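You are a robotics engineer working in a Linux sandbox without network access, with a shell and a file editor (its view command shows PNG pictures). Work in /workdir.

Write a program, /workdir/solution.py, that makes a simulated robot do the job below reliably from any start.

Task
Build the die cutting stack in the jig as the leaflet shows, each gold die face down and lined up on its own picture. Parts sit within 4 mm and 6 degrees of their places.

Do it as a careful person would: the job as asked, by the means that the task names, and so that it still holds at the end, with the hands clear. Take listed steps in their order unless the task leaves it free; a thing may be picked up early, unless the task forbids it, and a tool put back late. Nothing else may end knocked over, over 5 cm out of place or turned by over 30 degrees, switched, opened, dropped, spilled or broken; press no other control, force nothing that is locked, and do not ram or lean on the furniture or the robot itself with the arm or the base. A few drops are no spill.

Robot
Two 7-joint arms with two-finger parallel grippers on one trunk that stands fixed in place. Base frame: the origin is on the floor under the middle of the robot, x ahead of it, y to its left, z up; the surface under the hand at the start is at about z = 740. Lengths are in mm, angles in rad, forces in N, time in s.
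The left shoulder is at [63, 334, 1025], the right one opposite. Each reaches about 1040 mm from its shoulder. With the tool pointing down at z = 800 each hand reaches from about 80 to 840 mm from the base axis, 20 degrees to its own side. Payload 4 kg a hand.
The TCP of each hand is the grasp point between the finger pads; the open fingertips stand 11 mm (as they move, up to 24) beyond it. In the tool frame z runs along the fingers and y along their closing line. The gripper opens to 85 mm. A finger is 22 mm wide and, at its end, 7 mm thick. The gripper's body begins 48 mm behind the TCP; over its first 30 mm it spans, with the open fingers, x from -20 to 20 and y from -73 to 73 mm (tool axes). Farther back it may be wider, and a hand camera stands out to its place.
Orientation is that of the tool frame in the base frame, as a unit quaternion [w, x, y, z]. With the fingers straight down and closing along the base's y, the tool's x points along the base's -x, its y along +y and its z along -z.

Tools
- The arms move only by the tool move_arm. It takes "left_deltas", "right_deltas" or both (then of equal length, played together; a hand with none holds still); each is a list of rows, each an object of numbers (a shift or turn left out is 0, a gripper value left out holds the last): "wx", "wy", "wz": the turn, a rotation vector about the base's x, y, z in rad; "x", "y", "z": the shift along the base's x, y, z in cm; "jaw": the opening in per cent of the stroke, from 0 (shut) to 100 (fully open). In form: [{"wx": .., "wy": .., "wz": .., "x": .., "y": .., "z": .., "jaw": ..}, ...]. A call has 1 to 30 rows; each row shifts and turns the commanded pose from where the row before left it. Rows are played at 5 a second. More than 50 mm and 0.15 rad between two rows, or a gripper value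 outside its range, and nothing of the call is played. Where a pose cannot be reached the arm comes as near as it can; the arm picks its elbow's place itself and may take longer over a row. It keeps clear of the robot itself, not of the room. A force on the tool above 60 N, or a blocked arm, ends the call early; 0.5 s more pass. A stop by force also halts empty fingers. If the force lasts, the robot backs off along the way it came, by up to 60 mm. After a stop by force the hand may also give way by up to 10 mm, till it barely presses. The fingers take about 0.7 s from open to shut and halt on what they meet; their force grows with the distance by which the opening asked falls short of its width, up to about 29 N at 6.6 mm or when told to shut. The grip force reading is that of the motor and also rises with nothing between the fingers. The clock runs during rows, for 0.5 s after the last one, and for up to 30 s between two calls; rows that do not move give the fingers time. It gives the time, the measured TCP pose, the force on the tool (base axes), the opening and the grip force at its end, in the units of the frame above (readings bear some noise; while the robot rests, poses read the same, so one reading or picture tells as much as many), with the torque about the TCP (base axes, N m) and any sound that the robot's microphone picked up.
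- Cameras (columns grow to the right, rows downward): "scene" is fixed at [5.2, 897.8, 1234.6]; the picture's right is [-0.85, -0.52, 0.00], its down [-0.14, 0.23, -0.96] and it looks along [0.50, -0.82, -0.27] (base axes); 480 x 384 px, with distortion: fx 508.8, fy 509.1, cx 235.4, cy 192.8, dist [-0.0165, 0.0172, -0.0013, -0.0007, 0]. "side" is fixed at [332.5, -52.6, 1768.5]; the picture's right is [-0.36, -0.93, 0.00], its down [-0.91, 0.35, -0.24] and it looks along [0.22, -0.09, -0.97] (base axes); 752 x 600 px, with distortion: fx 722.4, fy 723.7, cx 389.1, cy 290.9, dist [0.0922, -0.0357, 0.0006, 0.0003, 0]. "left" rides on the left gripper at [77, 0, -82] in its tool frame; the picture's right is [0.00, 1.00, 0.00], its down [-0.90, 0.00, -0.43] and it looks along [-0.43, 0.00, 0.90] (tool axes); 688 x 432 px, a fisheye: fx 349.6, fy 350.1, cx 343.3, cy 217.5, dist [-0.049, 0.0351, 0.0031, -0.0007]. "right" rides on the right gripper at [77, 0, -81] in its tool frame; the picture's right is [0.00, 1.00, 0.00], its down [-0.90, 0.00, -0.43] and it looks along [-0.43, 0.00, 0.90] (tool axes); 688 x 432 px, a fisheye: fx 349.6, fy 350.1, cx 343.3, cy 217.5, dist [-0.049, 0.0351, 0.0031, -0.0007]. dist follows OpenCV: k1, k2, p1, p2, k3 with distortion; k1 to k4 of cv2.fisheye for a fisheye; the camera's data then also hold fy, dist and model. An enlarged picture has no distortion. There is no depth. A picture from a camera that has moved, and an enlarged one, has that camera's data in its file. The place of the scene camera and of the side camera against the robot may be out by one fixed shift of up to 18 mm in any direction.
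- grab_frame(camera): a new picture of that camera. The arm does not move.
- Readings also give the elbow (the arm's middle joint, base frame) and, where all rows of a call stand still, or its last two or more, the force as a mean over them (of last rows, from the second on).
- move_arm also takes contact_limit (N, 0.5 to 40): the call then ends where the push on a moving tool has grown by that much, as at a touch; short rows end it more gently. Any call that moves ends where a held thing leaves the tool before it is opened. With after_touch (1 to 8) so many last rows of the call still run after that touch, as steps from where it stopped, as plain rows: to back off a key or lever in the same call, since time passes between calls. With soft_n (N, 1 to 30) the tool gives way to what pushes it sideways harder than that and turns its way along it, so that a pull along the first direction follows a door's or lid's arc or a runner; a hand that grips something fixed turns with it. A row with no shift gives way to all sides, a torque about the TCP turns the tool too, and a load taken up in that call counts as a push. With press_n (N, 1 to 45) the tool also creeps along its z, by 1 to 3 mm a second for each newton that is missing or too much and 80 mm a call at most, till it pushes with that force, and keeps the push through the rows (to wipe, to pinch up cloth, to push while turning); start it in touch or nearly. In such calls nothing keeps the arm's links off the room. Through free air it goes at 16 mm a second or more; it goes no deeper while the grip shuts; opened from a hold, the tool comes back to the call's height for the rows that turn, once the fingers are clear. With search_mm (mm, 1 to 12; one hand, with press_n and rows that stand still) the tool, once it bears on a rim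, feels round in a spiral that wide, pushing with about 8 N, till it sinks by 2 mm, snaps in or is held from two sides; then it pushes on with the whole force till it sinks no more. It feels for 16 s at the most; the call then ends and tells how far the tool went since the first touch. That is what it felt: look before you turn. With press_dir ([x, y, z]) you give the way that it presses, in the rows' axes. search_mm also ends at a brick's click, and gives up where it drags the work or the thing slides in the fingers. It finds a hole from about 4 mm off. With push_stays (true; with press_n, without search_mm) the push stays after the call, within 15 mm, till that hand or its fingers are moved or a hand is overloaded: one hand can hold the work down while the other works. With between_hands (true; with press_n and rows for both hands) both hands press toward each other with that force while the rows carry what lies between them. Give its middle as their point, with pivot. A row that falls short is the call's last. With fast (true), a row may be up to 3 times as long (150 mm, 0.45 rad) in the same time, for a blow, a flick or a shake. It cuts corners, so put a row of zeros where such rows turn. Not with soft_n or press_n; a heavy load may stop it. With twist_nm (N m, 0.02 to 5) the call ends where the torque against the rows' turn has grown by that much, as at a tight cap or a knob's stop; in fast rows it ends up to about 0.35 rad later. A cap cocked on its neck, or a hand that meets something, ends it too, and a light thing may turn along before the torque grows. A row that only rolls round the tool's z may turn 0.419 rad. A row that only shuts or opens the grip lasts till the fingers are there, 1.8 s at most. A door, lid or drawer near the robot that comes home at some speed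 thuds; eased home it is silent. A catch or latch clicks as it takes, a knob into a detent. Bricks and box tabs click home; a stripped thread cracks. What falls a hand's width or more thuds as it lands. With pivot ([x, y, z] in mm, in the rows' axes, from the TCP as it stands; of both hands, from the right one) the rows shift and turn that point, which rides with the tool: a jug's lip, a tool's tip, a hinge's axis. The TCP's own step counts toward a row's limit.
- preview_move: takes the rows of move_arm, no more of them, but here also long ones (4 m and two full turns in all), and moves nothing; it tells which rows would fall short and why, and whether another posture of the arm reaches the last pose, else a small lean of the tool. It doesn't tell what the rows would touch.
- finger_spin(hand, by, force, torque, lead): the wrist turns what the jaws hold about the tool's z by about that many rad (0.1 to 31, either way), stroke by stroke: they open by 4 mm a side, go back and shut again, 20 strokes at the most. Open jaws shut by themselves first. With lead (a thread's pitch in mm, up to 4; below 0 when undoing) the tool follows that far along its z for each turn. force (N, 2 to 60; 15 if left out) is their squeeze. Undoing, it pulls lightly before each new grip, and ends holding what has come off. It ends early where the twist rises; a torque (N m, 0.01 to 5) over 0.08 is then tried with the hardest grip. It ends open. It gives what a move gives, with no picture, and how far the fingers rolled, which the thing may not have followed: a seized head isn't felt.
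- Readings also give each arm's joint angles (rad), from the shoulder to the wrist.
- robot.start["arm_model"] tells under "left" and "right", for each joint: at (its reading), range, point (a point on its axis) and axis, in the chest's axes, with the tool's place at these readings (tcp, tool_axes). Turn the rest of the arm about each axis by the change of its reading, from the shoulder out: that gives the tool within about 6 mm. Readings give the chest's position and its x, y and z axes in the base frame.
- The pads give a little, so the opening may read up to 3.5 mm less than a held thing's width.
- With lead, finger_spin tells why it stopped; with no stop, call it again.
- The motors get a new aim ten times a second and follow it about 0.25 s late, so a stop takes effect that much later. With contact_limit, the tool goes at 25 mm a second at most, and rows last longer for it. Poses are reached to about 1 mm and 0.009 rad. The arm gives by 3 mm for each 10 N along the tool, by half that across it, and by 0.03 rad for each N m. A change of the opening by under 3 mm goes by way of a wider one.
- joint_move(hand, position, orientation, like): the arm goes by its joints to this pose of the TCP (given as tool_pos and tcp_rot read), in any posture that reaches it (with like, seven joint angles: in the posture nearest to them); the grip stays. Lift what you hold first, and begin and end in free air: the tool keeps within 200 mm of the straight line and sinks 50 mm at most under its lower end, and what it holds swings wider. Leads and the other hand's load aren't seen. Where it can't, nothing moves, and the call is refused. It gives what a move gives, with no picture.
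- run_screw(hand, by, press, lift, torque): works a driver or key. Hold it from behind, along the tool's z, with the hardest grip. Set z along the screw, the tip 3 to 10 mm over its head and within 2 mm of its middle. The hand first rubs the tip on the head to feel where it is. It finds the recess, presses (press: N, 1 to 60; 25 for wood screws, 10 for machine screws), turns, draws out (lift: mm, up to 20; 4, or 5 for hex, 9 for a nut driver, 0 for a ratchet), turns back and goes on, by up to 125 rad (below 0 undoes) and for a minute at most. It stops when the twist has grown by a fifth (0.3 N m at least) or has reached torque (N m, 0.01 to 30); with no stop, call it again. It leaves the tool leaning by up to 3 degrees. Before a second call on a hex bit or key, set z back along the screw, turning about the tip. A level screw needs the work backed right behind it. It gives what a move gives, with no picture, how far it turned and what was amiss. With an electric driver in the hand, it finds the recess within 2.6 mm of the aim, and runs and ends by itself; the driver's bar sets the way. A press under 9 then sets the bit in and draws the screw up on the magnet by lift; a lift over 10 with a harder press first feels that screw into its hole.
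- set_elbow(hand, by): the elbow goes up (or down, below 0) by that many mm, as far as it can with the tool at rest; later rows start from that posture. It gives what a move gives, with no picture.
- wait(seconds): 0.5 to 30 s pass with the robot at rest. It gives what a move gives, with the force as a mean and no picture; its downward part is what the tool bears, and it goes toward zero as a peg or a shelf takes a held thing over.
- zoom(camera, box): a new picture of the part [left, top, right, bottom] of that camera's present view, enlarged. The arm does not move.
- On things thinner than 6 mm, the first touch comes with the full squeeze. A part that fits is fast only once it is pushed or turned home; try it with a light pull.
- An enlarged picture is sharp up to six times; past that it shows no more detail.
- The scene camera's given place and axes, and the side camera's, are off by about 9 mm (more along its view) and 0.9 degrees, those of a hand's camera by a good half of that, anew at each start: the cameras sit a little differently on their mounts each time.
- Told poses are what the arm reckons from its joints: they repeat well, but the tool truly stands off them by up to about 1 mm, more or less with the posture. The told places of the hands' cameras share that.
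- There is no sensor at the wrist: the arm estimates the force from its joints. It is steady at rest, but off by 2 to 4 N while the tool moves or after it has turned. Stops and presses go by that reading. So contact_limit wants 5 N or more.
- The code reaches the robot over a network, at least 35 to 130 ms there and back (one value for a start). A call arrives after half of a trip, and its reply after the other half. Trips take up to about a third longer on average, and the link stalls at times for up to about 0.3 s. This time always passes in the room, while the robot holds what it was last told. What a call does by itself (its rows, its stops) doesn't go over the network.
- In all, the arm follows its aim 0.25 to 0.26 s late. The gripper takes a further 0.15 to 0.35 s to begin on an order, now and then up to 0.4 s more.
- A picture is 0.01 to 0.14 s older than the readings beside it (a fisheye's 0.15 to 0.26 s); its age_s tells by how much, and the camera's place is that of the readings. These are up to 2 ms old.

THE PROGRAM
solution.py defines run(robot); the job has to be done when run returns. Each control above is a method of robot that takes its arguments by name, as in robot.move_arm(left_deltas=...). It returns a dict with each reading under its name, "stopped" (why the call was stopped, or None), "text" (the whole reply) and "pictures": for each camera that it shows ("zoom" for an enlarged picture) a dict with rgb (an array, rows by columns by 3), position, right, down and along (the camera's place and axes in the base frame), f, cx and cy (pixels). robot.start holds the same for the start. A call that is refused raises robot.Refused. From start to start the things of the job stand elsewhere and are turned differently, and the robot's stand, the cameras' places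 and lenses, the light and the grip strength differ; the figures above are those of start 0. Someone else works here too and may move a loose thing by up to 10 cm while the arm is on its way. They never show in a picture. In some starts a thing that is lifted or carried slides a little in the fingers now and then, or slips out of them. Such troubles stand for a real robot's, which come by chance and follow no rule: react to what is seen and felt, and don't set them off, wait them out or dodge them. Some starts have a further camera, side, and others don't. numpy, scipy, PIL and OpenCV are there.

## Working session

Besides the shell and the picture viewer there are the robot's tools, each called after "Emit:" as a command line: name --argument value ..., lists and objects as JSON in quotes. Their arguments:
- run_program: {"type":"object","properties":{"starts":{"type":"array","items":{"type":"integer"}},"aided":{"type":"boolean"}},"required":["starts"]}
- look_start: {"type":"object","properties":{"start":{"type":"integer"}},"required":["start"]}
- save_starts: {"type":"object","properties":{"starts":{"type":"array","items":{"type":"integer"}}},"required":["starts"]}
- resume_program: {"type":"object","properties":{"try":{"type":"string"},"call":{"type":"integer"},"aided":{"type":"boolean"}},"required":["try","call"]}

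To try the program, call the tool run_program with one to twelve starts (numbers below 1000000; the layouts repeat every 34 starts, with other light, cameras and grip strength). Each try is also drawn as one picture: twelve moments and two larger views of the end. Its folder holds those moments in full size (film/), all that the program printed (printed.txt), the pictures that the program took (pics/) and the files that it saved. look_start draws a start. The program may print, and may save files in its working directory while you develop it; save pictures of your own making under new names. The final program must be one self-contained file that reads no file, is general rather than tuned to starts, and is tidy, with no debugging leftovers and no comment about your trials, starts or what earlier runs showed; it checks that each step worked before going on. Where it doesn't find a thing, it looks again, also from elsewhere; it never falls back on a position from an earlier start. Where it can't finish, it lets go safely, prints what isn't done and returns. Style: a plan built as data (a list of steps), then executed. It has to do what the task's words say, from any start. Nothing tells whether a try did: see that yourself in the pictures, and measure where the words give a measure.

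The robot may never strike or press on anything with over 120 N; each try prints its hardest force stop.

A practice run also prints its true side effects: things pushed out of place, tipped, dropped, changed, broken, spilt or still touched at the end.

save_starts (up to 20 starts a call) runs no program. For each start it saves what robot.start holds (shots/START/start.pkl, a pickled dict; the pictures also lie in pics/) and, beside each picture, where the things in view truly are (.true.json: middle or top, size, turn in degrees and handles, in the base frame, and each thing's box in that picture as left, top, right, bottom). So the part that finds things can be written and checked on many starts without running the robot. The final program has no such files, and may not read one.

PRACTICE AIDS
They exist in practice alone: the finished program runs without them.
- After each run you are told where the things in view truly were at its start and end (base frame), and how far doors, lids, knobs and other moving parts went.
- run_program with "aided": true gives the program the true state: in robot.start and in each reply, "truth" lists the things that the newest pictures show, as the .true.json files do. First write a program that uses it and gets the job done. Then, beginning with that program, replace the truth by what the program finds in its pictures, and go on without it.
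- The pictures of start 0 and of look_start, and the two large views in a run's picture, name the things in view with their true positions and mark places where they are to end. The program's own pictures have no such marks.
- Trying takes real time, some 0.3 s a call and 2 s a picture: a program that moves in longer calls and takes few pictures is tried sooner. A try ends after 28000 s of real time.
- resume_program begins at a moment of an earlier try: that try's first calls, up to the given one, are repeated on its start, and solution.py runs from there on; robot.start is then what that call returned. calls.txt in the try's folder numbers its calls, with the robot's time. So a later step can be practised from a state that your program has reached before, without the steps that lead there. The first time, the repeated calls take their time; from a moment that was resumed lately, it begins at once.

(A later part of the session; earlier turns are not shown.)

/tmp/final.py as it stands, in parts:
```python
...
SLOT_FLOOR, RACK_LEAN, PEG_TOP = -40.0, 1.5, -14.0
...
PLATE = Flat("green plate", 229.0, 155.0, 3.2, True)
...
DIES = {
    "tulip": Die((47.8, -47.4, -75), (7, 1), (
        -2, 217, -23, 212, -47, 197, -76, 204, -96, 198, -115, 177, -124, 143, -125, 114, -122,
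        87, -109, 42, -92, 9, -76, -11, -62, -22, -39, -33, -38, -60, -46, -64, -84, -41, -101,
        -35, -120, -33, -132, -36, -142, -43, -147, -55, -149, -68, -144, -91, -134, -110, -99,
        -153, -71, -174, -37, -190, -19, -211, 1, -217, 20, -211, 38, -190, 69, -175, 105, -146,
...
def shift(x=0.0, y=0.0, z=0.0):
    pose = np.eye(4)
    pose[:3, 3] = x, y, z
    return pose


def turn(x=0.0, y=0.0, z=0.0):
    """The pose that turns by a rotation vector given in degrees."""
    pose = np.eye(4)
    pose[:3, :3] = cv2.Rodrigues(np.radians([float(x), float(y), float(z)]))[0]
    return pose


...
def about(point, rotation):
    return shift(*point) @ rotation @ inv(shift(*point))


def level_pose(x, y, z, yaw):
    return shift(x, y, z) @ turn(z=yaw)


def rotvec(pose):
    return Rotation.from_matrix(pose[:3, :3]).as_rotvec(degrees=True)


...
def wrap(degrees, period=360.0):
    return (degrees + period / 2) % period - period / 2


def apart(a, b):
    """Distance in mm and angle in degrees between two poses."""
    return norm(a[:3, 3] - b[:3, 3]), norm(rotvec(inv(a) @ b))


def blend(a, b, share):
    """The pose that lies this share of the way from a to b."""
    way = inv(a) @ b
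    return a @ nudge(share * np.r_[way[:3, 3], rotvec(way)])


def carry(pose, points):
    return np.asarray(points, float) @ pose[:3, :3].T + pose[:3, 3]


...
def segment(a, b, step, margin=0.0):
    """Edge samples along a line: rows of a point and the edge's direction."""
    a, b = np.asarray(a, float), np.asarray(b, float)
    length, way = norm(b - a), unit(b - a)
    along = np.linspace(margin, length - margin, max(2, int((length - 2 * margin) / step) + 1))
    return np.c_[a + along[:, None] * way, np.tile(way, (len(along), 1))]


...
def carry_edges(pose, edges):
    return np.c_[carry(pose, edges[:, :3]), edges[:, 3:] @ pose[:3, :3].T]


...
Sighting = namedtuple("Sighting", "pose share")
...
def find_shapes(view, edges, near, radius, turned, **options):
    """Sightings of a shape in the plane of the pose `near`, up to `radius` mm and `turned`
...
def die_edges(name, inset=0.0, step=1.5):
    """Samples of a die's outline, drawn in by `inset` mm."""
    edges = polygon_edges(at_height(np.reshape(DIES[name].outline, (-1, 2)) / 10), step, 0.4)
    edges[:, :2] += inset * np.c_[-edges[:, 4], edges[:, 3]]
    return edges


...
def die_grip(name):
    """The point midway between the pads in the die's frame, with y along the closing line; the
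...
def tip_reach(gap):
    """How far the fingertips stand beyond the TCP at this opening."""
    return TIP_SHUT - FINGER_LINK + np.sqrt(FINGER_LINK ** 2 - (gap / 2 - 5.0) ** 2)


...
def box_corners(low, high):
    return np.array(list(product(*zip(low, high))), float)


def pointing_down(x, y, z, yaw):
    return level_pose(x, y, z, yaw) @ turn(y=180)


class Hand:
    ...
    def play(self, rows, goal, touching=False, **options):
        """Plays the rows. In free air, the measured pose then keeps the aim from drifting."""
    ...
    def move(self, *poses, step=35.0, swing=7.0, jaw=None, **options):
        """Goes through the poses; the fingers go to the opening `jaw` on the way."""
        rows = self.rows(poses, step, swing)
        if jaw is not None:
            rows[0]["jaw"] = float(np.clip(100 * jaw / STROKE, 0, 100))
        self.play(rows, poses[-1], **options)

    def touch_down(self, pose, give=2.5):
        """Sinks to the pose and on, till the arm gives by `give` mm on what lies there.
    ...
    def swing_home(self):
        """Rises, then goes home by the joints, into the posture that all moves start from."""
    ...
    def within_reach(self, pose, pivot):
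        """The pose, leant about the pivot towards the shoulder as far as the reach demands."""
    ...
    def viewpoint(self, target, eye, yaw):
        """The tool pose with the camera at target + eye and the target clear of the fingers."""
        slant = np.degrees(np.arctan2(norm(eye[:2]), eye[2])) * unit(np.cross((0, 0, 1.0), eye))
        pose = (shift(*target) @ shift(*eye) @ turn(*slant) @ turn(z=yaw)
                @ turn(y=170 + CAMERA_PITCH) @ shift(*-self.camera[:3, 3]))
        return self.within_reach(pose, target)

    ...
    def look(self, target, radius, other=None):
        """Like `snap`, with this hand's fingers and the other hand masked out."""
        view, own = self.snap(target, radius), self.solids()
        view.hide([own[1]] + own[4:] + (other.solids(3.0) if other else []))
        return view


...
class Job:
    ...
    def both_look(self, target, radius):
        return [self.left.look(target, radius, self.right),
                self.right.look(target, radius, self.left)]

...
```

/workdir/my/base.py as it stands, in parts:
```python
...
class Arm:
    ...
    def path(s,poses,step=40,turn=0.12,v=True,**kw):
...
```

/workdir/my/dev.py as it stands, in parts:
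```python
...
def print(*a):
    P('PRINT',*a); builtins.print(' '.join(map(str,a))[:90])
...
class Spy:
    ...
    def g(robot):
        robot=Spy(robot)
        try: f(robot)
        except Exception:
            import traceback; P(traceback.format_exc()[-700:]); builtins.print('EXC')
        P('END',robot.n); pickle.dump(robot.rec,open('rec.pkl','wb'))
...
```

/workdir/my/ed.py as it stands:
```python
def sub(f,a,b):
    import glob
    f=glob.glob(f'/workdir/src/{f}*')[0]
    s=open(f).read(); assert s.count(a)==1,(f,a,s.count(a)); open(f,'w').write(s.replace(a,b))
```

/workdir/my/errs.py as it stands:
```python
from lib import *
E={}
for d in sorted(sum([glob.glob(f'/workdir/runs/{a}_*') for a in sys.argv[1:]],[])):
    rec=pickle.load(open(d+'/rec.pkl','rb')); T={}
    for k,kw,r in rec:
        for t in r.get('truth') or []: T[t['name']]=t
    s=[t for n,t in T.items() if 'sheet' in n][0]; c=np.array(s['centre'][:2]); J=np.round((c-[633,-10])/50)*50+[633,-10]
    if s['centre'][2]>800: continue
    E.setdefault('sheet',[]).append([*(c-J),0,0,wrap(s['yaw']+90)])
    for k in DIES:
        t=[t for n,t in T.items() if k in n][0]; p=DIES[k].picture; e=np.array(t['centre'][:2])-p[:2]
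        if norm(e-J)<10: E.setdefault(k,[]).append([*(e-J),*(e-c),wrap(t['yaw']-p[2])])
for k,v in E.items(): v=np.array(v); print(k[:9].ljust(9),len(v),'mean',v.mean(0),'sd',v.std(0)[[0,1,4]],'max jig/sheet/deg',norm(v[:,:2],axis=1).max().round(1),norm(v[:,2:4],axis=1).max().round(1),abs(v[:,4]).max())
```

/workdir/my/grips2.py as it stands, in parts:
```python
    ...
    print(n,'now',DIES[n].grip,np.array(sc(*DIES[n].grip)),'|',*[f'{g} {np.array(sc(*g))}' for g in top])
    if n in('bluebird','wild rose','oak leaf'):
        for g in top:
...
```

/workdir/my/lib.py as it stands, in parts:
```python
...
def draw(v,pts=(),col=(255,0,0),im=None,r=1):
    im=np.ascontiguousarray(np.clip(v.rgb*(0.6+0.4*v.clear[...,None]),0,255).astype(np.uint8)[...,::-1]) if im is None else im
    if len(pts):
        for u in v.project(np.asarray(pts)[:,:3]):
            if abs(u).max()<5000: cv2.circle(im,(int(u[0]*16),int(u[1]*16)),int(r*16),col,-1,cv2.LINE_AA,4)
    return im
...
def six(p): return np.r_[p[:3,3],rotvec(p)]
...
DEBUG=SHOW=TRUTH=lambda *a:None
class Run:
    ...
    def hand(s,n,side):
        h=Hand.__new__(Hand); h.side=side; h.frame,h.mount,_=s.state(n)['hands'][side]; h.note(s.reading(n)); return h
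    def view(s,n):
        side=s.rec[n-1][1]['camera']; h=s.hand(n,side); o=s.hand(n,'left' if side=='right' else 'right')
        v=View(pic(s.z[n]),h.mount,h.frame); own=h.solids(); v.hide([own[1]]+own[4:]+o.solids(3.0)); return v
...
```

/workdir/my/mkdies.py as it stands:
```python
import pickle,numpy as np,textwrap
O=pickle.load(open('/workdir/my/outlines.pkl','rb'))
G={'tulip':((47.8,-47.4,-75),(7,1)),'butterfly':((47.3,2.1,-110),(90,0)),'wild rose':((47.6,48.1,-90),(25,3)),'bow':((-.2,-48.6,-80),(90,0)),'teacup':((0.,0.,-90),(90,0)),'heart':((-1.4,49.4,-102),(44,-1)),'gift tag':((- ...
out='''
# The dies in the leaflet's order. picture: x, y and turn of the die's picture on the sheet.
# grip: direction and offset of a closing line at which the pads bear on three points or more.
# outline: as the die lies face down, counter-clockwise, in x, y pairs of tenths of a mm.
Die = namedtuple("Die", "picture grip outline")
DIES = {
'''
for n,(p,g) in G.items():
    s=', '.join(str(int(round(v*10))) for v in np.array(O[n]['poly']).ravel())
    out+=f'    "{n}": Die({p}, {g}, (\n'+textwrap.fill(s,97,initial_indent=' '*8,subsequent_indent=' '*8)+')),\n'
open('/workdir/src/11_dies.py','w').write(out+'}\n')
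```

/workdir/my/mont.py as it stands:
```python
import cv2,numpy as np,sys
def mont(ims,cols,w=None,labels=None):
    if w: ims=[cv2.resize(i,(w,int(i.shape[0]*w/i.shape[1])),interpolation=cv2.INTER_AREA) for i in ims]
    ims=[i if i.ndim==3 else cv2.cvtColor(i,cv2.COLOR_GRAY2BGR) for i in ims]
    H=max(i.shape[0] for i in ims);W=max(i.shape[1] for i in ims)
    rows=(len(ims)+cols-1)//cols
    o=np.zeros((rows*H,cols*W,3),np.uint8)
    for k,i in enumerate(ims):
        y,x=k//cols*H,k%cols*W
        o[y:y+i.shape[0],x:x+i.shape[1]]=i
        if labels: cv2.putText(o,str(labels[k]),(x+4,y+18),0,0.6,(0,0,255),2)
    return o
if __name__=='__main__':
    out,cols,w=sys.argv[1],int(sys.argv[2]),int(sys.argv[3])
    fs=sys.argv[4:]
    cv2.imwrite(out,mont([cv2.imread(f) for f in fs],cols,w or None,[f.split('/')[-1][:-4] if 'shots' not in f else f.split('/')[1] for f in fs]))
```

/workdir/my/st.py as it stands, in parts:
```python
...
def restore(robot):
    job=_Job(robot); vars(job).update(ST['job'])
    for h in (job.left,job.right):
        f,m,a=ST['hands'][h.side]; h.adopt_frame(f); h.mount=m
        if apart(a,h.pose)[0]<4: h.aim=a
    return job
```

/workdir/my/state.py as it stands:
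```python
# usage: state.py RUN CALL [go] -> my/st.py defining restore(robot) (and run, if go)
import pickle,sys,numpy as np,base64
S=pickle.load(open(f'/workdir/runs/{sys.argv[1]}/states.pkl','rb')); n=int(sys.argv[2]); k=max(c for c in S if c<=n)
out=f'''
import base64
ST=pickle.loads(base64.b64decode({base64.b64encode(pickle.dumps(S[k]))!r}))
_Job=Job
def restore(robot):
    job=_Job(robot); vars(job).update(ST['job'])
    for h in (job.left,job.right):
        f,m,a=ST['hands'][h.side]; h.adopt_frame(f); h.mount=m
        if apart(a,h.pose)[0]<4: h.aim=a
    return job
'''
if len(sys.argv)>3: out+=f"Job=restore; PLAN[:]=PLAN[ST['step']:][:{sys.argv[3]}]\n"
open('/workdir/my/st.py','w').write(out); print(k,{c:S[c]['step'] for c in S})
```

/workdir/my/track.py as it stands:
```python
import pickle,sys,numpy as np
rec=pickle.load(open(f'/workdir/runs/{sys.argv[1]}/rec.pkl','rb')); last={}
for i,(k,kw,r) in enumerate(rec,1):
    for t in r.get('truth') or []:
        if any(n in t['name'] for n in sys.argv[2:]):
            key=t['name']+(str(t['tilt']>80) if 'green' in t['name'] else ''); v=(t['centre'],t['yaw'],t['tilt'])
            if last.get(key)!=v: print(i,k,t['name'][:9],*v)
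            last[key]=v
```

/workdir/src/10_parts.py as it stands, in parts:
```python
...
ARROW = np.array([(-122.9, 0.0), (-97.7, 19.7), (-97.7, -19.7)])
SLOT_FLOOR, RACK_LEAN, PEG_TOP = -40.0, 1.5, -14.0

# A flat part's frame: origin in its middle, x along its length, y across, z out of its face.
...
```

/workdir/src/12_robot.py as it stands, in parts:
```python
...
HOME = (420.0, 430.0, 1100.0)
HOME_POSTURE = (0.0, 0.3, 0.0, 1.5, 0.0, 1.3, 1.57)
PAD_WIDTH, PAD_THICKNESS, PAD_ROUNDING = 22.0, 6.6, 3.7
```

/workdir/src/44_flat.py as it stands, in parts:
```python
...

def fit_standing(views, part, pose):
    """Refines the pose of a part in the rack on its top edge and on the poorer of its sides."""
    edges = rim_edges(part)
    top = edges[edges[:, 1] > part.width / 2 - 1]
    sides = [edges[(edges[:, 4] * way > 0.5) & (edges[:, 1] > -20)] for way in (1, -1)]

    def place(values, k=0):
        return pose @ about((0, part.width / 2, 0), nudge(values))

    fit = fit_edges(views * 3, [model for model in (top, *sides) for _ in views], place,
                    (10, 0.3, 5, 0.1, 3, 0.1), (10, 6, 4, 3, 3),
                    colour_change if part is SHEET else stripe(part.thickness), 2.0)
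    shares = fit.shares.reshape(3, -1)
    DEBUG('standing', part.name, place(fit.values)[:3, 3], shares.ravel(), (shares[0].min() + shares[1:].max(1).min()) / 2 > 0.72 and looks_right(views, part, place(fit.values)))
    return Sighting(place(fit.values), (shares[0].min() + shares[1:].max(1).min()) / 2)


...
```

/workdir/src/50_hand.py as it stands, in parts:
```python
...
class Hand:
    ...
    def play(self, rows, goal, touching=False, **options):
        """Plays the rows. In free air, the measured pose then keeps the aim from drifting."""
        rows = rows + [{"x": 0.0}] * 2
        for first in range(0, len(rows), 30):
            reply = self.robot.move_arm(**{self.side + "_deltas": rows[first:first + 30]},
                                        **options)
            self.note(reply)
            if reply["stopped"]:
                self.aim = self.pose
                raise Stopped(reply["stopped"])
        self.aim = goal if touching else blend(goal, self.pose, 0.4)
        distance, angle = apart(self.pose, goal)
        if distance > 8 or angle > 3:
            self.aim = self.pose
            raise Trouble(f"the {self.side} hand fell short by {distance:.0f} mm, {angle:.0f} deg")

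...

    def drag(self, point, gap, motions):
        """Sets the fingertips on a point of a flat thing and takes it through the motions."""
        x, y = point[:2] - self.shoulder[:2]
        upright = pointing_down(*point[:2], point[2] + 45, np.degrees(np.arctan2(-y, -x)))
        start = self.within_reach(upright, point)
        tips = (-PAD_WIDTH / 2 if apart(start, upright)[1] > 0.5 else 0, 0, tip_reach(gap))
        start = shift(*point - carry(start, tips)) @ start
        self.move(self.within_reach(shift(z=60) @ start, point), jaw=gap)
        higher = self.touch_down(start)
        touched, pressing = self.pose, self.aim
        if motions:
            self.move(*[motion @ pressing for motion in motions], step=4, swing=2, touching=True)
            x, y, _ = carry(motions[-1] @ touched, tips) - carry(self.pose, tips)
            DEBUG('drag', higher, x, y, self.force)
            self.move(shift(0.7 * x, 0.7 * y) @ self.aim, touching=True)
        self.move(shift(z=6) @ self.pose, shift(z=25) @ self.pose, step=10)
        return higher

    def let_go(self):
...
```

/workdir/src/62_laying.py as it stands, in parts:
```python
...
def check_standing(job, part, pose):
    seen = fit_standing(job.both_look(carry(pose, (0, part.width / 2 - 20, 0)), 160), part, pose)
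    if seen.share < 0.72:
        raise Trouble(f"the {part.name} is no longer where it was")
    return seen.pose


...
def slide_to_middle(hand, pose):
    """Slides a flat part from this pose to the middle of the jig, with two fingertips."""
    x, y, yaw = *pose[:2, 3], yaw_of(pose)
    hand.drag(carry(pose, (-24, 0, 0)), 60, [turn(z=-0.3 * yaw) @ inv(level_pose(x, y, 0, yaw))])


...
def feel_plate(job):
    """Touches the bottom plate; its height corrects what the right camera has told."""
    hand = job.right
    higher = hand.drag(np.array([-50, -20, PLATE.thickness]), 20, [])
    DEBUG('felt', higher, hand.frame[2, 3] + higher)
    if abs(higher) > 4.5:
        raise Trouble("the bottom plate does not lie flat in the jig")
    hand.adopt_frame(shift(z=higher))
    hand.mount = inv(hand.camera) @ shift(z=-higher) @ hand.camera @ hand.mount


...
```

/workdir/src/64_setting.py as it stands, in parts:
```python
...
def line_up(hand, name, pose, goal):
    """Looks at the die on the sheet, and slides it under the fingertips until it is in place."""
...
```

View /tmp/a.png

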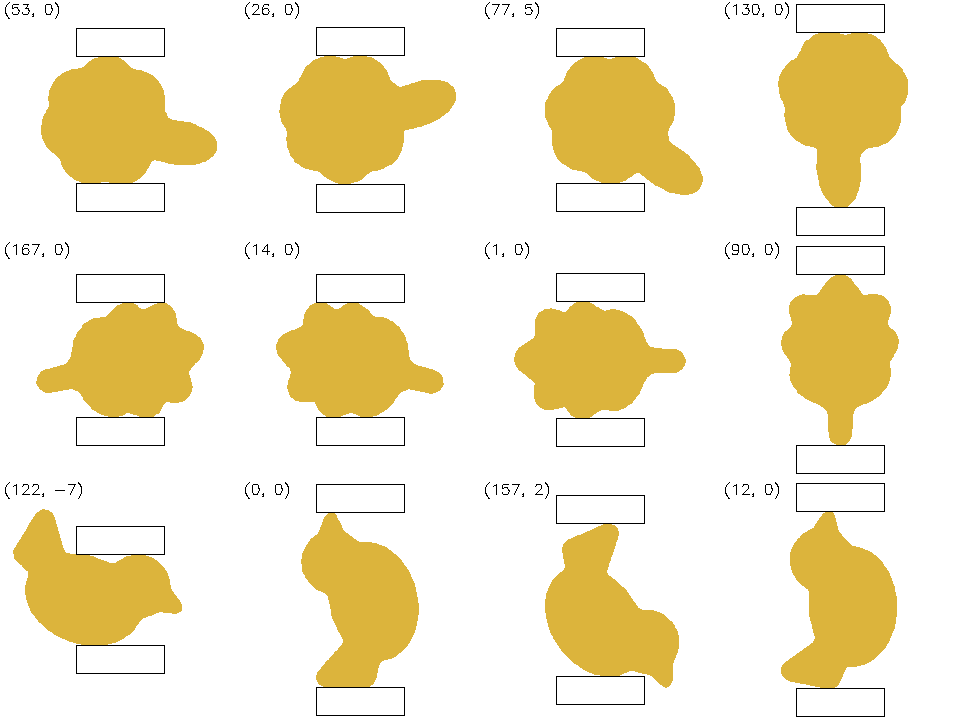

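```bash
cd /workdir && cat > my/t.py <<'EOF'
from lib import *
P=die_edges('bluebird',step=.2)[:,:3]; E=die_edges('bluebird',step=.2); ims=[]; out=[]
for t in np.arange(0,180,.5):
  for o in range(-9,10):
    e=carry_edges(turn(z=90-t),E); x=e[:,0]+o; y=e[:,1]; m=abs(x)<=11
    top=m&(y>y[m].max()-.1); bot=m&(y<y[m].min()+.1)
    a,b=x[top],x[bot]; lever=min(a.max()-b.min(),b.max()-a.min()); slope=np.degrees(np.arcsin(abs(e[top|bot,4]).max()))
    out.append((lever,t,o,slope,a.min(),a.max(),b.min(),b.max()))
top=[]
for r in sorted(out,reverse=True):
    if all(abs(wrap(r[1]-u[1],180))>5 for u in top) and len(top)<10: top.append(r); print(np.array(r))
for r in top:
    n='bluebird'; g=r[1:3]; DIES[n]=DIES[n]._replace(grip=g); F,w,op=die_grip(n); p=carry(inv(F),P); im=np.full((240,240,3),255,np.uint8); s=4
    cv2.fillPoly(im,[(p[:,:2]*[s,-s]+120).astype(np.int32)],(60,180,220)); cv2.putText(im,f'{g[0]} {g[1]}',(3,14),0,.5,(0,0,0))
    for k in (1,-1): cv2.rectangle(im,(120-44,int(120+k*w/2*s)),(120+44,int(120+k*(w/2+7)*s)),(0,0,0),1)
    ims.append(im)
cv2.imwrite('/tmp/a.png',np.vstack([np.hstack(ims[i:i+5]) for i in (0,5)]))
EOF
python3 my/t.py; python3 my/track.py 032_start62 bird | tail -4
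```

```text
[ 12.59 106.5    1.    58.35 -10.97  10.91  -1.68   2.02]
[  9.84 117.5   -3.    69.35 -10.96   9.37  -4.02  -1.11]
[  9.82  99.     4.    50.85 -10.93  10.35   0.54   4.59]
[  7.56  92.5    7.    42.5  -10.96  10.84   3.29   6.17]
[  4.51 163.     4.    19.63   5.56   6.84   2.33  10.88]
[ 1.86  1.    9.    1.    2.18  2.18  0.32 10.32]
[  1.67 156.5    3.    12.53   2.69   3.45   1.78   4.63]
[ 1.46 24.   -9.   24.   -7.7  -6.71 -8.71 -6.24]
[ 1.11 12.5   3.   26.16 -0.06  0.69 -0.43  1.05]
[  0.76 171.     8.    27.63  10.22  10.82   5.93  10.98]
1 move_arm bluebird  [617.0, -373.0, 776.0] -79.0 0
285 move_arm bluebird  [615.0, -372.0, 777.0] -86.0 1
286 move_arm bluebird  [677.0, -360.0, 740.0] -88.0 180
```

View /tmp/a.png

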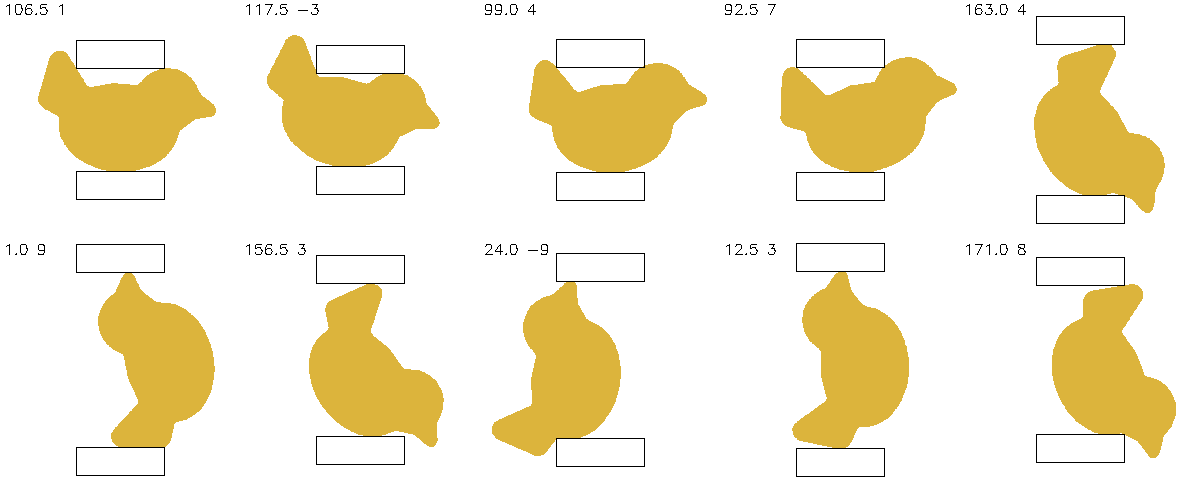

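```bash
cd /workdir && grep -n "114" my/mkdies.py | cut -c1-330; cat > my/t.py <<'EOF'
from lib import *
r=Run('032_start62'); ims=[]
for n in (39,57):
    v=r.view(n); im=draw(v); ims.append(im[170:560])
cv2.imwrite('/tmp/a.png',np.hstack(ims))
EOF
python3 my/t.py
```

```text
3:G={'tulip':((47.8,-47.4,-75),(7,1)),'butterfly':((47.3,2.1,-110),(90,0)),'wild rose':((47.6,48.1,-90),(25,3)),'bow':((-.2,-48.6,-80),(90,0)),'teacup':((0.,0.,-90),(90,0)),'heart':((-1.4,49.4,-102),(44,-1)),'gift tag':((-46.2,-46.6,-65),(0,-1)),'oak leaf':((-48.4,2.2,-125),(15,4)),'bluebird':((-48.1,47.6,-90),(114,-3))}
```

View /tmp/a.png

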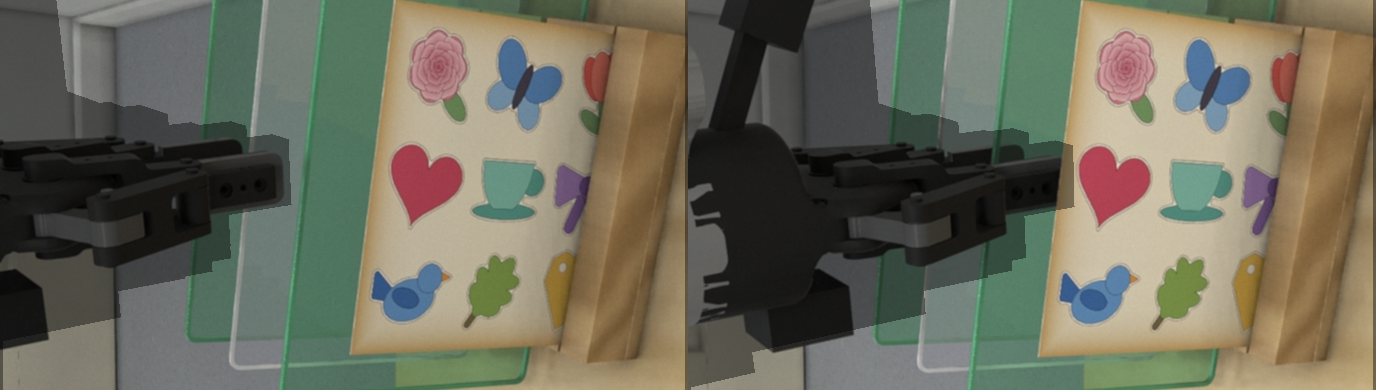

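```bash
cd /workdir && sed -i "s/(114,-3)/(1,2)/; s/(25,3)/(130,0)/; s/(44,-1)/(44,-3)/; s/(15,4)/(14,0)/; s/(7,1))/(8,-1))/" my/mkdies.py && python3 my/mkdies.py >/dev/null; grep -o '"[a-z ]*": Die(([^)]*), ([^)]*)' src/11_dies.py | cut -d')' -f2 | tr '\n' ' '
cat > my/t.py <<'EOF'
from ed import sub
sub('44','def fit_standing(views, part, pose):','def fit_standing(views, part, pose, over_views=np.min):')
sub('44','    return Sighting(place(fit.values), (shares[0].min() +','    return Sighting(place(fit.values), (over_views(shares[0]) +')
sub('62','''    seen = fit_standing(job.both_look(carry(pose, (0, part.width / 2 - 20, 0)), 160), part, pose)
''','''    views = job.both_look(carry(pose, (0, part.width / 2 - 20, 0)), 160)
    seen = fit_standing(views, part, pose, np.mean)
''')
sub('10','''SLOT_FLOOR, RACK_LEAN, PEG_TOP = -40.0, 1.5, -14.0
''','''TABLE_LEVEL, SLOT_FLOOR, RACK_LEAN = -50.0, -40.0, 1.5
PEG_TOP, PEG_RADIUS, BOARD_MARGIN = -14.0, 9.0, 33.0
''')
sub('50','''    def drag(self, point, gap, motions):
        """Sets the fingertips on a point of a flat thing and takes it through the motions."""
        x, y = point[:2] - self.shoulder[:2]
        upright = pointing_down(*point[:2], point[2] + 45, np.degrees(np.arctan2(-y, -x)))
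        start = self.within_reach(upright, point)
        tips = (-PAD_WIDTH / 2 if apart(start, upright)[1] > 0.5 else 0, 0, tip_reach(gap))
        start = shift(*point - carry(start, tips)) @ start
        self.move(self.within_reach(shift(z=60) @ start, point), jaw=gap)
        higher = self.touch_down(start)
        touched, pressing = self.pose, self.aim
        if motions:
            self.move(*[motion @ pressing for motion in motions], step=4, swing=2, touching=True)
            x, y, _ = carry(motions[-1] @ touched, tips) - carry(self.pose, tips)
            DEBUG('drag', higher, x, y, self.force)
            self.move(shift(0.7 * x, 0.7 * y) @ self.aim, touching=True)
        self.move(shift(z=6) @ self.pose, shift(z=25) @ self.pose, step=10)
        return higher
''','''    def bearing(self, point):
        """The direction in which the point lies from the shoulder."""
        x, y = point[:2] - self.shoulder[:2]
        return np.degrees(np.arctan2(y, x))

    def poise(self, point, gap, yaw=None):
        """Brings the fingertips over a point; gives the pose in which they will bear on it."""
        yaw = self.bearing(point) + 180 if yaw is None else yaw
        pose = self.within_reach(pointing_down(*point[:2], point[2] + 45, yaw), point)
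        half = np.array([PAD_WIDTH / 2, gap / 2 + PAD_THICKNESS, 0])
        tips = carry(pose @ shift(z=tip_reach(gap)), box_corners(-half, half))
        pose = shift(*point - tips[tips[:, 2] < tips[:, 2].min() + 0.2].mean(0)) @ pose
        self.move(self.within_reach(shift(z=60 - min(0, point[2])) @ pose, point), jaw=gap)
        return pose

    def lift_off(self):
        with suppress(Stopped):
            self.move(shift(z=6) @ self.pose, step=10)
        self.move(shift(z=20) @ self.aim)

    def drag(self, point, gap, motion):
        """Sets the fingertips on a point of a flat thing and takes it through a short motion."""
        self.touch_down(self.poise(point, gap))
        tips = carry(inv(self.pose), point)
        self.move(motion @ self.aim, step=4, swing=3, touching=True)
        x, y, _ = carry(motion, point) - carry(self.pose, tips)
        DEBUG('drag', six(motion)[5], x, y, self.force)
        self.move(shift(0.7 * x, 0.7 * y) @ self.aim, touching=True)
        self.lift_off()

    def tow(self, path, yaw):
        """Takes a flat thing along a path under the fingertips, which follow steps in the ground."""
        start = shift(z=12) @ self.poise(path[0], 2, yaw)
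        self.move(start, contact_limit=8)
        rows = self.rows([start] * 7 + [shift(*point - path[0]) @ start for point in path], 4, 3)
        self.play(rows, None, press_n=7, press_dir=[0, 0, -1])
        self.lift_off()
''')
sub('50','''        self.aim = goal if touching else''','''        goal = self.pose if goal is None else goal
        self.aim = goal if touching else''')
sub('62','[turn(z=-0.3 * yaw) @ inv(level_pose(x, y, 0, yaw))])','turn(z=-0.3 * yaw) @ inv(level_pose(x, y, 0, yaw)))')
sub('62','hand.drag(np.array([-50, -20, PLATE.thickness]), 20, [])','hand.touch_down(hand.poise(np.array([-50, -20, PLATE.thickness]), 20))\n    hand.lift_off()')
EOF
python3 my/t.py
cat > my/e11.py <<'EOF'
def run(robot):
    job=restore(robot); R=job.right; job.left.swing_home(); R.swing_home()
    for y in (-160,-300,-480):
        R.move(R.viewpoint((-200,y,-50),(10,0,300),180)); v=R.look((-200,y,-50),170)
        s=find_shapes(v,segment((0,-110,0),(0,110,0),3.),shift(-220,y,-50),50,5,reaches=(4,2,1,1))
        P('edge',[(six(a.pose)[[0,1,5]],round(a.share,2)) for a in s[:2]])
    for X in (353,503):
      for Y in (-170,-350,-560,-720):
        o=[]
        for az in (0,15,30):
          for roll in (90,-90):
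            f=lambda z,back,t,r: inv(R.frame)@level_pose(X,Y,z,az)@turn(y=90+t)@turn(z=180+r)@shift(z=-24.5-back)
            rows=R.rows([f(900,0,60,0),f(840,40,20,roll),f(741,40,0,roll),f(741,0,0,roll)],150,30)
            r=robot.preview_move(right_deltas=rows); t=r['text']
            o.append('ok' if 'short' not in t or 'no row' in t.lower() else t[t.find('row'):][:70].replace('\n',' '))
            if X==353 and Y==-170 and az==0: P(t[-300:])
        P(X,Y,o)
EOF
python3 my/state.py 032_start62 286 | cut -c1-20; my/mk.sh my/st.py my/e11.py
```

```text
, (8, -1 , (90, 0 , (130, 0 , (90, 0 , (90, 0 , (44, -3 , (0, -1 , (14, 0 , (1, 2 279 {0: 0, 32: 1, 47
```

Emit:
resume_program --try "032_start62" --call 286 --aided true

```text
start 62: the program ran to its end; ended at 545 s after 60 calls; force stops 0; side effects: none; picture: runs/033_start62/film.png
truly, at the start (base frame, mm): green cutting plate middle [543.0, 299.0, 827.0], turned -101.0 degrees; garden topper sheet middle [533.0, 250.0, 826.0], turned -101.0 degrees; wild rose die middle [461.0, -348.0, 776.0], turned -74.0 degrees; butterfly die middle [638.0, -229.0, 776.0], turned -149.0 degrees; tulip die middle [472.0, -277.0, 776.0], turned -74.0 degrees; heart die middle [536.0, -358.0, 776.0], turned -126.0 degrees; teacup die middle [484.0, -206.0, 776.0], turned -64.0 degrees; bow die middle [549.0, -288.0, 776.0], turned -114.0 degrees; bluebird die middle [617.0, -373.0, 776.0], turned -79.0 degrees; oak leaf die middle [559.0, -218.0, 776.0], turned -94.0 degrees; gift tag die middle [629.0, -301.0, 776.0], turned -109.0 degrees; milky shim middle [552.0, 348.0, 827.0], turned -101.0 degrees; green cutting plate middle [561.0, 397.0, 827.0], turned -101.0 degrees; die board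 middle [550.0, -289.0, 758.0], turned -99.0 degrees; plate rack middle [547.0, 321.0, 759.0], turned -101.0 degrees
truly, at the end (base frame, mm): green cutting plate middle [582.0, -9.0, 792.0], turned -90.0 degrees; garden topper sheet middle [582.0, -9.0, 793.0], turned -90.0 degrees; wild rose die middle [629.0, 39.0, 794.0], turned -91.0 degrees; butterfly die middle [630.0, -7.0, 794.0], turned -110.0 degrees; tulip die middle [629.0, -56.0, 794.0], turned -75.0 degrees; heart die middle [579.0, 41.0, 794.0], turned -102.0 degrees; teacup die middle [583.0, -8.0, 794.0], turned -90.0 degrees; bow die middle [581.0, -59.0, 794.0], turned -79.0 degrees; bluebird die middle [677.0, -360.0, 740.0], turned -88.0 degrees; oak leaf die middle [534.0, -7.0, 794.0], turned -126.0 degrees; gift tag die middle [535.0, -56.0, 794.0], turned -63.0 degrees; milky shim middle [552.0, 348.0, 827.0], turned -101.0 degrees; green cutting plate middle [561.0, 397.0, 827.0], turned -101.0 degrees; ink cube middle [498.0, -610.0, 750.0], turned -100.0 degrees; sequin tin middle [608.0, -605.0, 751.0], turned -90.0 degrees; die board middle [549.0, -290.0, 758.0], turned -99.0 degrees
```

```bash
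cd /workdir && cut -c1-480 runs/033*/log.txt
```

```text
edge [(array([-234.62, -158.77,    0.05]), np.float64(1.0)), (array([-234.62, -166.15,    0.06]), np.float64(1.0))]
edge [(array([-235.23, -253.23,    0.04]), np.float64(1.0)), (array([-235.23, -260.62,    0.05]), np.float64(1.0))]
edge [(array([-236.24, -433.23,    0.08]), np.float64(1.0)), (array([-236.24, -440.62,    0.08]), np.float64(1.0))]
right hand would fall short: row 4, 5, 6, 7, 8, 9 (row 4: joint 4 at its end (1 is at the shoulder); short by 12.0 mm and 0.244 rad; no clear posture reaches the last pose from here; it does with the tool turned by [0.0, 0.262, 0.0] rad about the base axes)
right hand would fall short: row 5, 6, 7, 8, 9 (row 5: joint 4 at its end (1 is at the shoulder); short by 14.0 mm and 0.279 rad; no clear posture reaches the last pose from here; it does with the tool turned by [0.0, 0.262, 0.0] rad about the base axes)
353 -170 ['row 4, 5, 6, 7, 8, 9 (row 4: joint 4 at its end (1 is at the shoulder)', 'row 5, 6, 7, 8, 9 (row 5: joint 4 at its end (1 is at the shoulder); s', 'row 4, 5, 6, 7, 8, 9 (row 4: joint 4 at its end (1 is at the shoulder)', 'row 4, 5, 6, 7, 8, 9 (row 4: joint 4 at its end (1 is at the shoulder)', 'row 4, 5, 6, 7, 8, 9 (row 4: joint 4 at its end (1 is at the shoulder)', 'row 4, 5, 6, 7, 8, 9 (row 4: joint 4 at its end (1 is at the shoulder)']
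353 -350 ['row 1, 2, 3, 4, 5, 6, 7 (row 1: joint 4 at its end (1 is at the should', 'row 1, 2, 3, 4, 5, 6, 7 (row 1: joint 4 at its end (1 is at the should', 'row 1, 2, 3, 4, 5, 6, 7 (row 1: joint 4 at its end (1 is at the should', 'row 1, 2, 3, 4, 5, 6, 7 (row 1: joint 4 at its end (1 is at the should', 'row 4, 5, 6, 7, 8 (row 4: joint 4 at its end (1 is at the shoulder); s', 'row 3, 4, 5, 6, 7, 8 (row 3: joint 4 at its end (1 is at the shoulder)']
353 -560 ['ok', 'row 3, 4, 5, 6, 7 (row 3: joint 4, 7 at its end (1 is at the shoulder)', 'ok', 'row 6, 7 (row 6: joint 2, 7 at its end (1 is at the shoulder); short b', 'ok', 'row 7, 8 (row 7: joint 2, 7 at its end (1 is at the shoulder); short b']
353 -720 ['ok', 'row 7, 8 (row 7: joint 2, 7 at its end (1 is at the shoulder); short b', 'ok', 'row 7, 8 (row 7: joint 2, 7 at its end (1 is at the shoulder); short b', 'ok', 'row 7, 8 (row 7: joint 2, 7 at its end (1 is at the shoulder); short b']
503 -170 ['row 5, 6, 7, 8, 9 (row 5: joint 4 at its end (1 is at the shoulder); s', 'row 6, 7, 8, 9 (row 6: joint 4 at its end (1 is at the shoulder); shor', 'row 5, 6, 7, 8, 9 (row 5: joint 4 at its end (1 is at the shoulder); s', 'row 5, 6, 7, 8, 9 (row 5: joint 4 at its end (1 is at the shoulder); s', 'row 6, 7, 8, 9 (row 6: joint 4 at its end (1 is at the shoulder); shor', 'row 5, 6, 7, 8, 9 (row 5: joint 4 at its end (1 is at the shoulder); s']
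503 -350 ['row 4, 5, 6, 7, 8 (row 4: joint 4 at its end (1 is at the shoulder); s', 'row 4, 5, 6, 7, 8 (row 4: joint 4 at its end (1 is at the shoulder); s', 'row 5, 6, 7, 8 (row 5: joint 4 at its end (1 is at the shoulder); shor', 'row 4, 5, 6, 7, 8 (row 4: joint 4 at its end (1 is at the shoulder); s', 'ok', 'row 5, 6, 7, 8 (row 5: joint 4 at its end (1 is at the shoulder); shor']
503 -560 ['ok', 'row 7 (row 7: joint 2 at its end (1 is at the shoulder); short by 14.0', 'ok', 'ok', 'ok', 'row 7, 8 (row 7: joint 2, 7 at its end (1 is at the shoulder); short b']
503 -720 ['ok', 'ok', 'ok', 'row 7, 8 (row 7: joint 2, 7 at its end (1 is at the shoulder); short b', 'ok', 'row 7, 8 (row 7: joint 2, 7 at its end (1 is at the shoulder); short b']
END 60
```

```bash
cd /workdir && cat > my/ik.py <<'EOF'
from lib import *
from scipy.optimize import least_squares
D=pickle.load(open('/workdir/shots/0/start.pkl','rb'))
def fk(side,q,pts=False):
    m=D['arm_model'][side]; T=shift(0,0,1024.8); P=[]
    for i in range(7):
        P.append(carry(T,m['point'][i])); T=T@about(m['point'][i],turn(*np.degrees(q[i]-m['at'][i])*np.array(m['axis'][i])))
    E=shift(*m['tcp']); E[:3,:3]=np.array(m['tool_axes']).T
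    return np.array(P) if pts else T@E
def ik(side,pose,q0):
    lo,hi=np.array(D['arm_model'][side]['range']).T; q0=np.clip(q0,lo+.03,hi-.03)
    def e(q): d=inv(pose)@fk(side,q); return np.r_[d[:3,3],3*rotvec(d),0.5*(q-q0)]
    r=least_squares(e,q0,bounds=(lo+.02,hi-.02),max_nfev=40); return r.x,norm(r.fun[:6])
def follow(side,poses,n=4):
    sg=1 if side=='left' else -1; last=pointing_down(HOME[0],HOME[1]*sg,HOME[2],90*sg); q,_=ik(side,last,np.array(HOME_POSTURE)); worst=0
    for p in poses:
        for k in range(1,n+1): q,err=ik(side,blend(last,p,k/n),q); worst=max(worst,err)
        last=p
    return q,worst,err
EOF
cat > my/t.py <<'EOF'
from ik import *
print(D['arm_model']['right']['range'],D['arm_model']['left']['range'])
from multiprocessing import Pool
def job(a):
    az,roll,pit=a; o=[]
    for X in (348,498):
      for Y in (-150,-250,-350,-500,-700):
        f=lambda z,back,t,r: level_pose(X,Y,z,az)@turn(y=90+t)@turn(z=180+r)@shift(z=-24.5-back)
        q,w,e=follow('right',[pointing_down(450,Y,900,170),level_pose(520,Y,850,70)@turn(y=135)@turn(z=180+roll*.8),f(741,40,pit,roll),f(741,0,pit,roll)]); o.append(f'{w:3.0f}/{e:<3.0f}')
    return a,' '.join(o)
for r in Pool(4).map(job,[(65,-90,0),(65,-90,-10),(55,-90,-15),(30,90,0),(30,90,-10),(30,90,-20),(15,90,-20),(0,90,-20),(15,90,-30)]): print(*r)
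EOF
time python3 my/t.py
```

```text
[[-3.05433, 3.05433], [-2.19911, 2.19911], [-3.05433, 3.05433], [0.03491, 2.53073], [-3.05433, 3.05433], [-2.04204, 2.04204], [-3.05433, 3.05433]] [[-3.05433, 3.05433], [-2.19911, 2.19911], [-3.05433, 3.05433], [0.03491, 2.53073], [-3.05433, 3.05433], [-2.04204, 2.04204], [-3.05433, 3.05433]]
(65, -90, 0)   0/0    24/22   28/27   34/32   67/53    0/0    23/21   26/25   33/31   69/56 
(65, -90, -10)   0/0    53/50   54/51   56/53   77/64    0/0    52/49   54/51   56/53   78/65 
(55, -90, -15)   0/0    66/63   67/64   67/64   69/62    0/0    66/62   67/64   67/64   67/59 
(30, 90, 0)  28/28    0/0     0/0     0/0     0/0     0/0     0/0     0/0     0/0     0/0  
(30, 90, -10)  38/38    0/0     0/0     0/0     0/0     0/0     0/0     0/0     0/0     0/0  
(30, 90, -20)  39/34    0/0     0/0     0/0     0/0     0/0     0/0     0/0     0/0     0/0  
(15, 90, -20)  49/49   34/34    0/0     0/0     0/0    29/15    5/0     0/0     0/0     0/0  
(0, 90, -20)  62/62   36/36   19/19    0/0     0/0    69/52   44/30   12/0     0/0     0/0  
(15, 90, -30)  91/77   46/45    8/6     0/0     0/0    41/26   20/8     0/0     0/0     0/0  
real	0m43.806s
user	1m18.532s
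sys	0m0.151s
```

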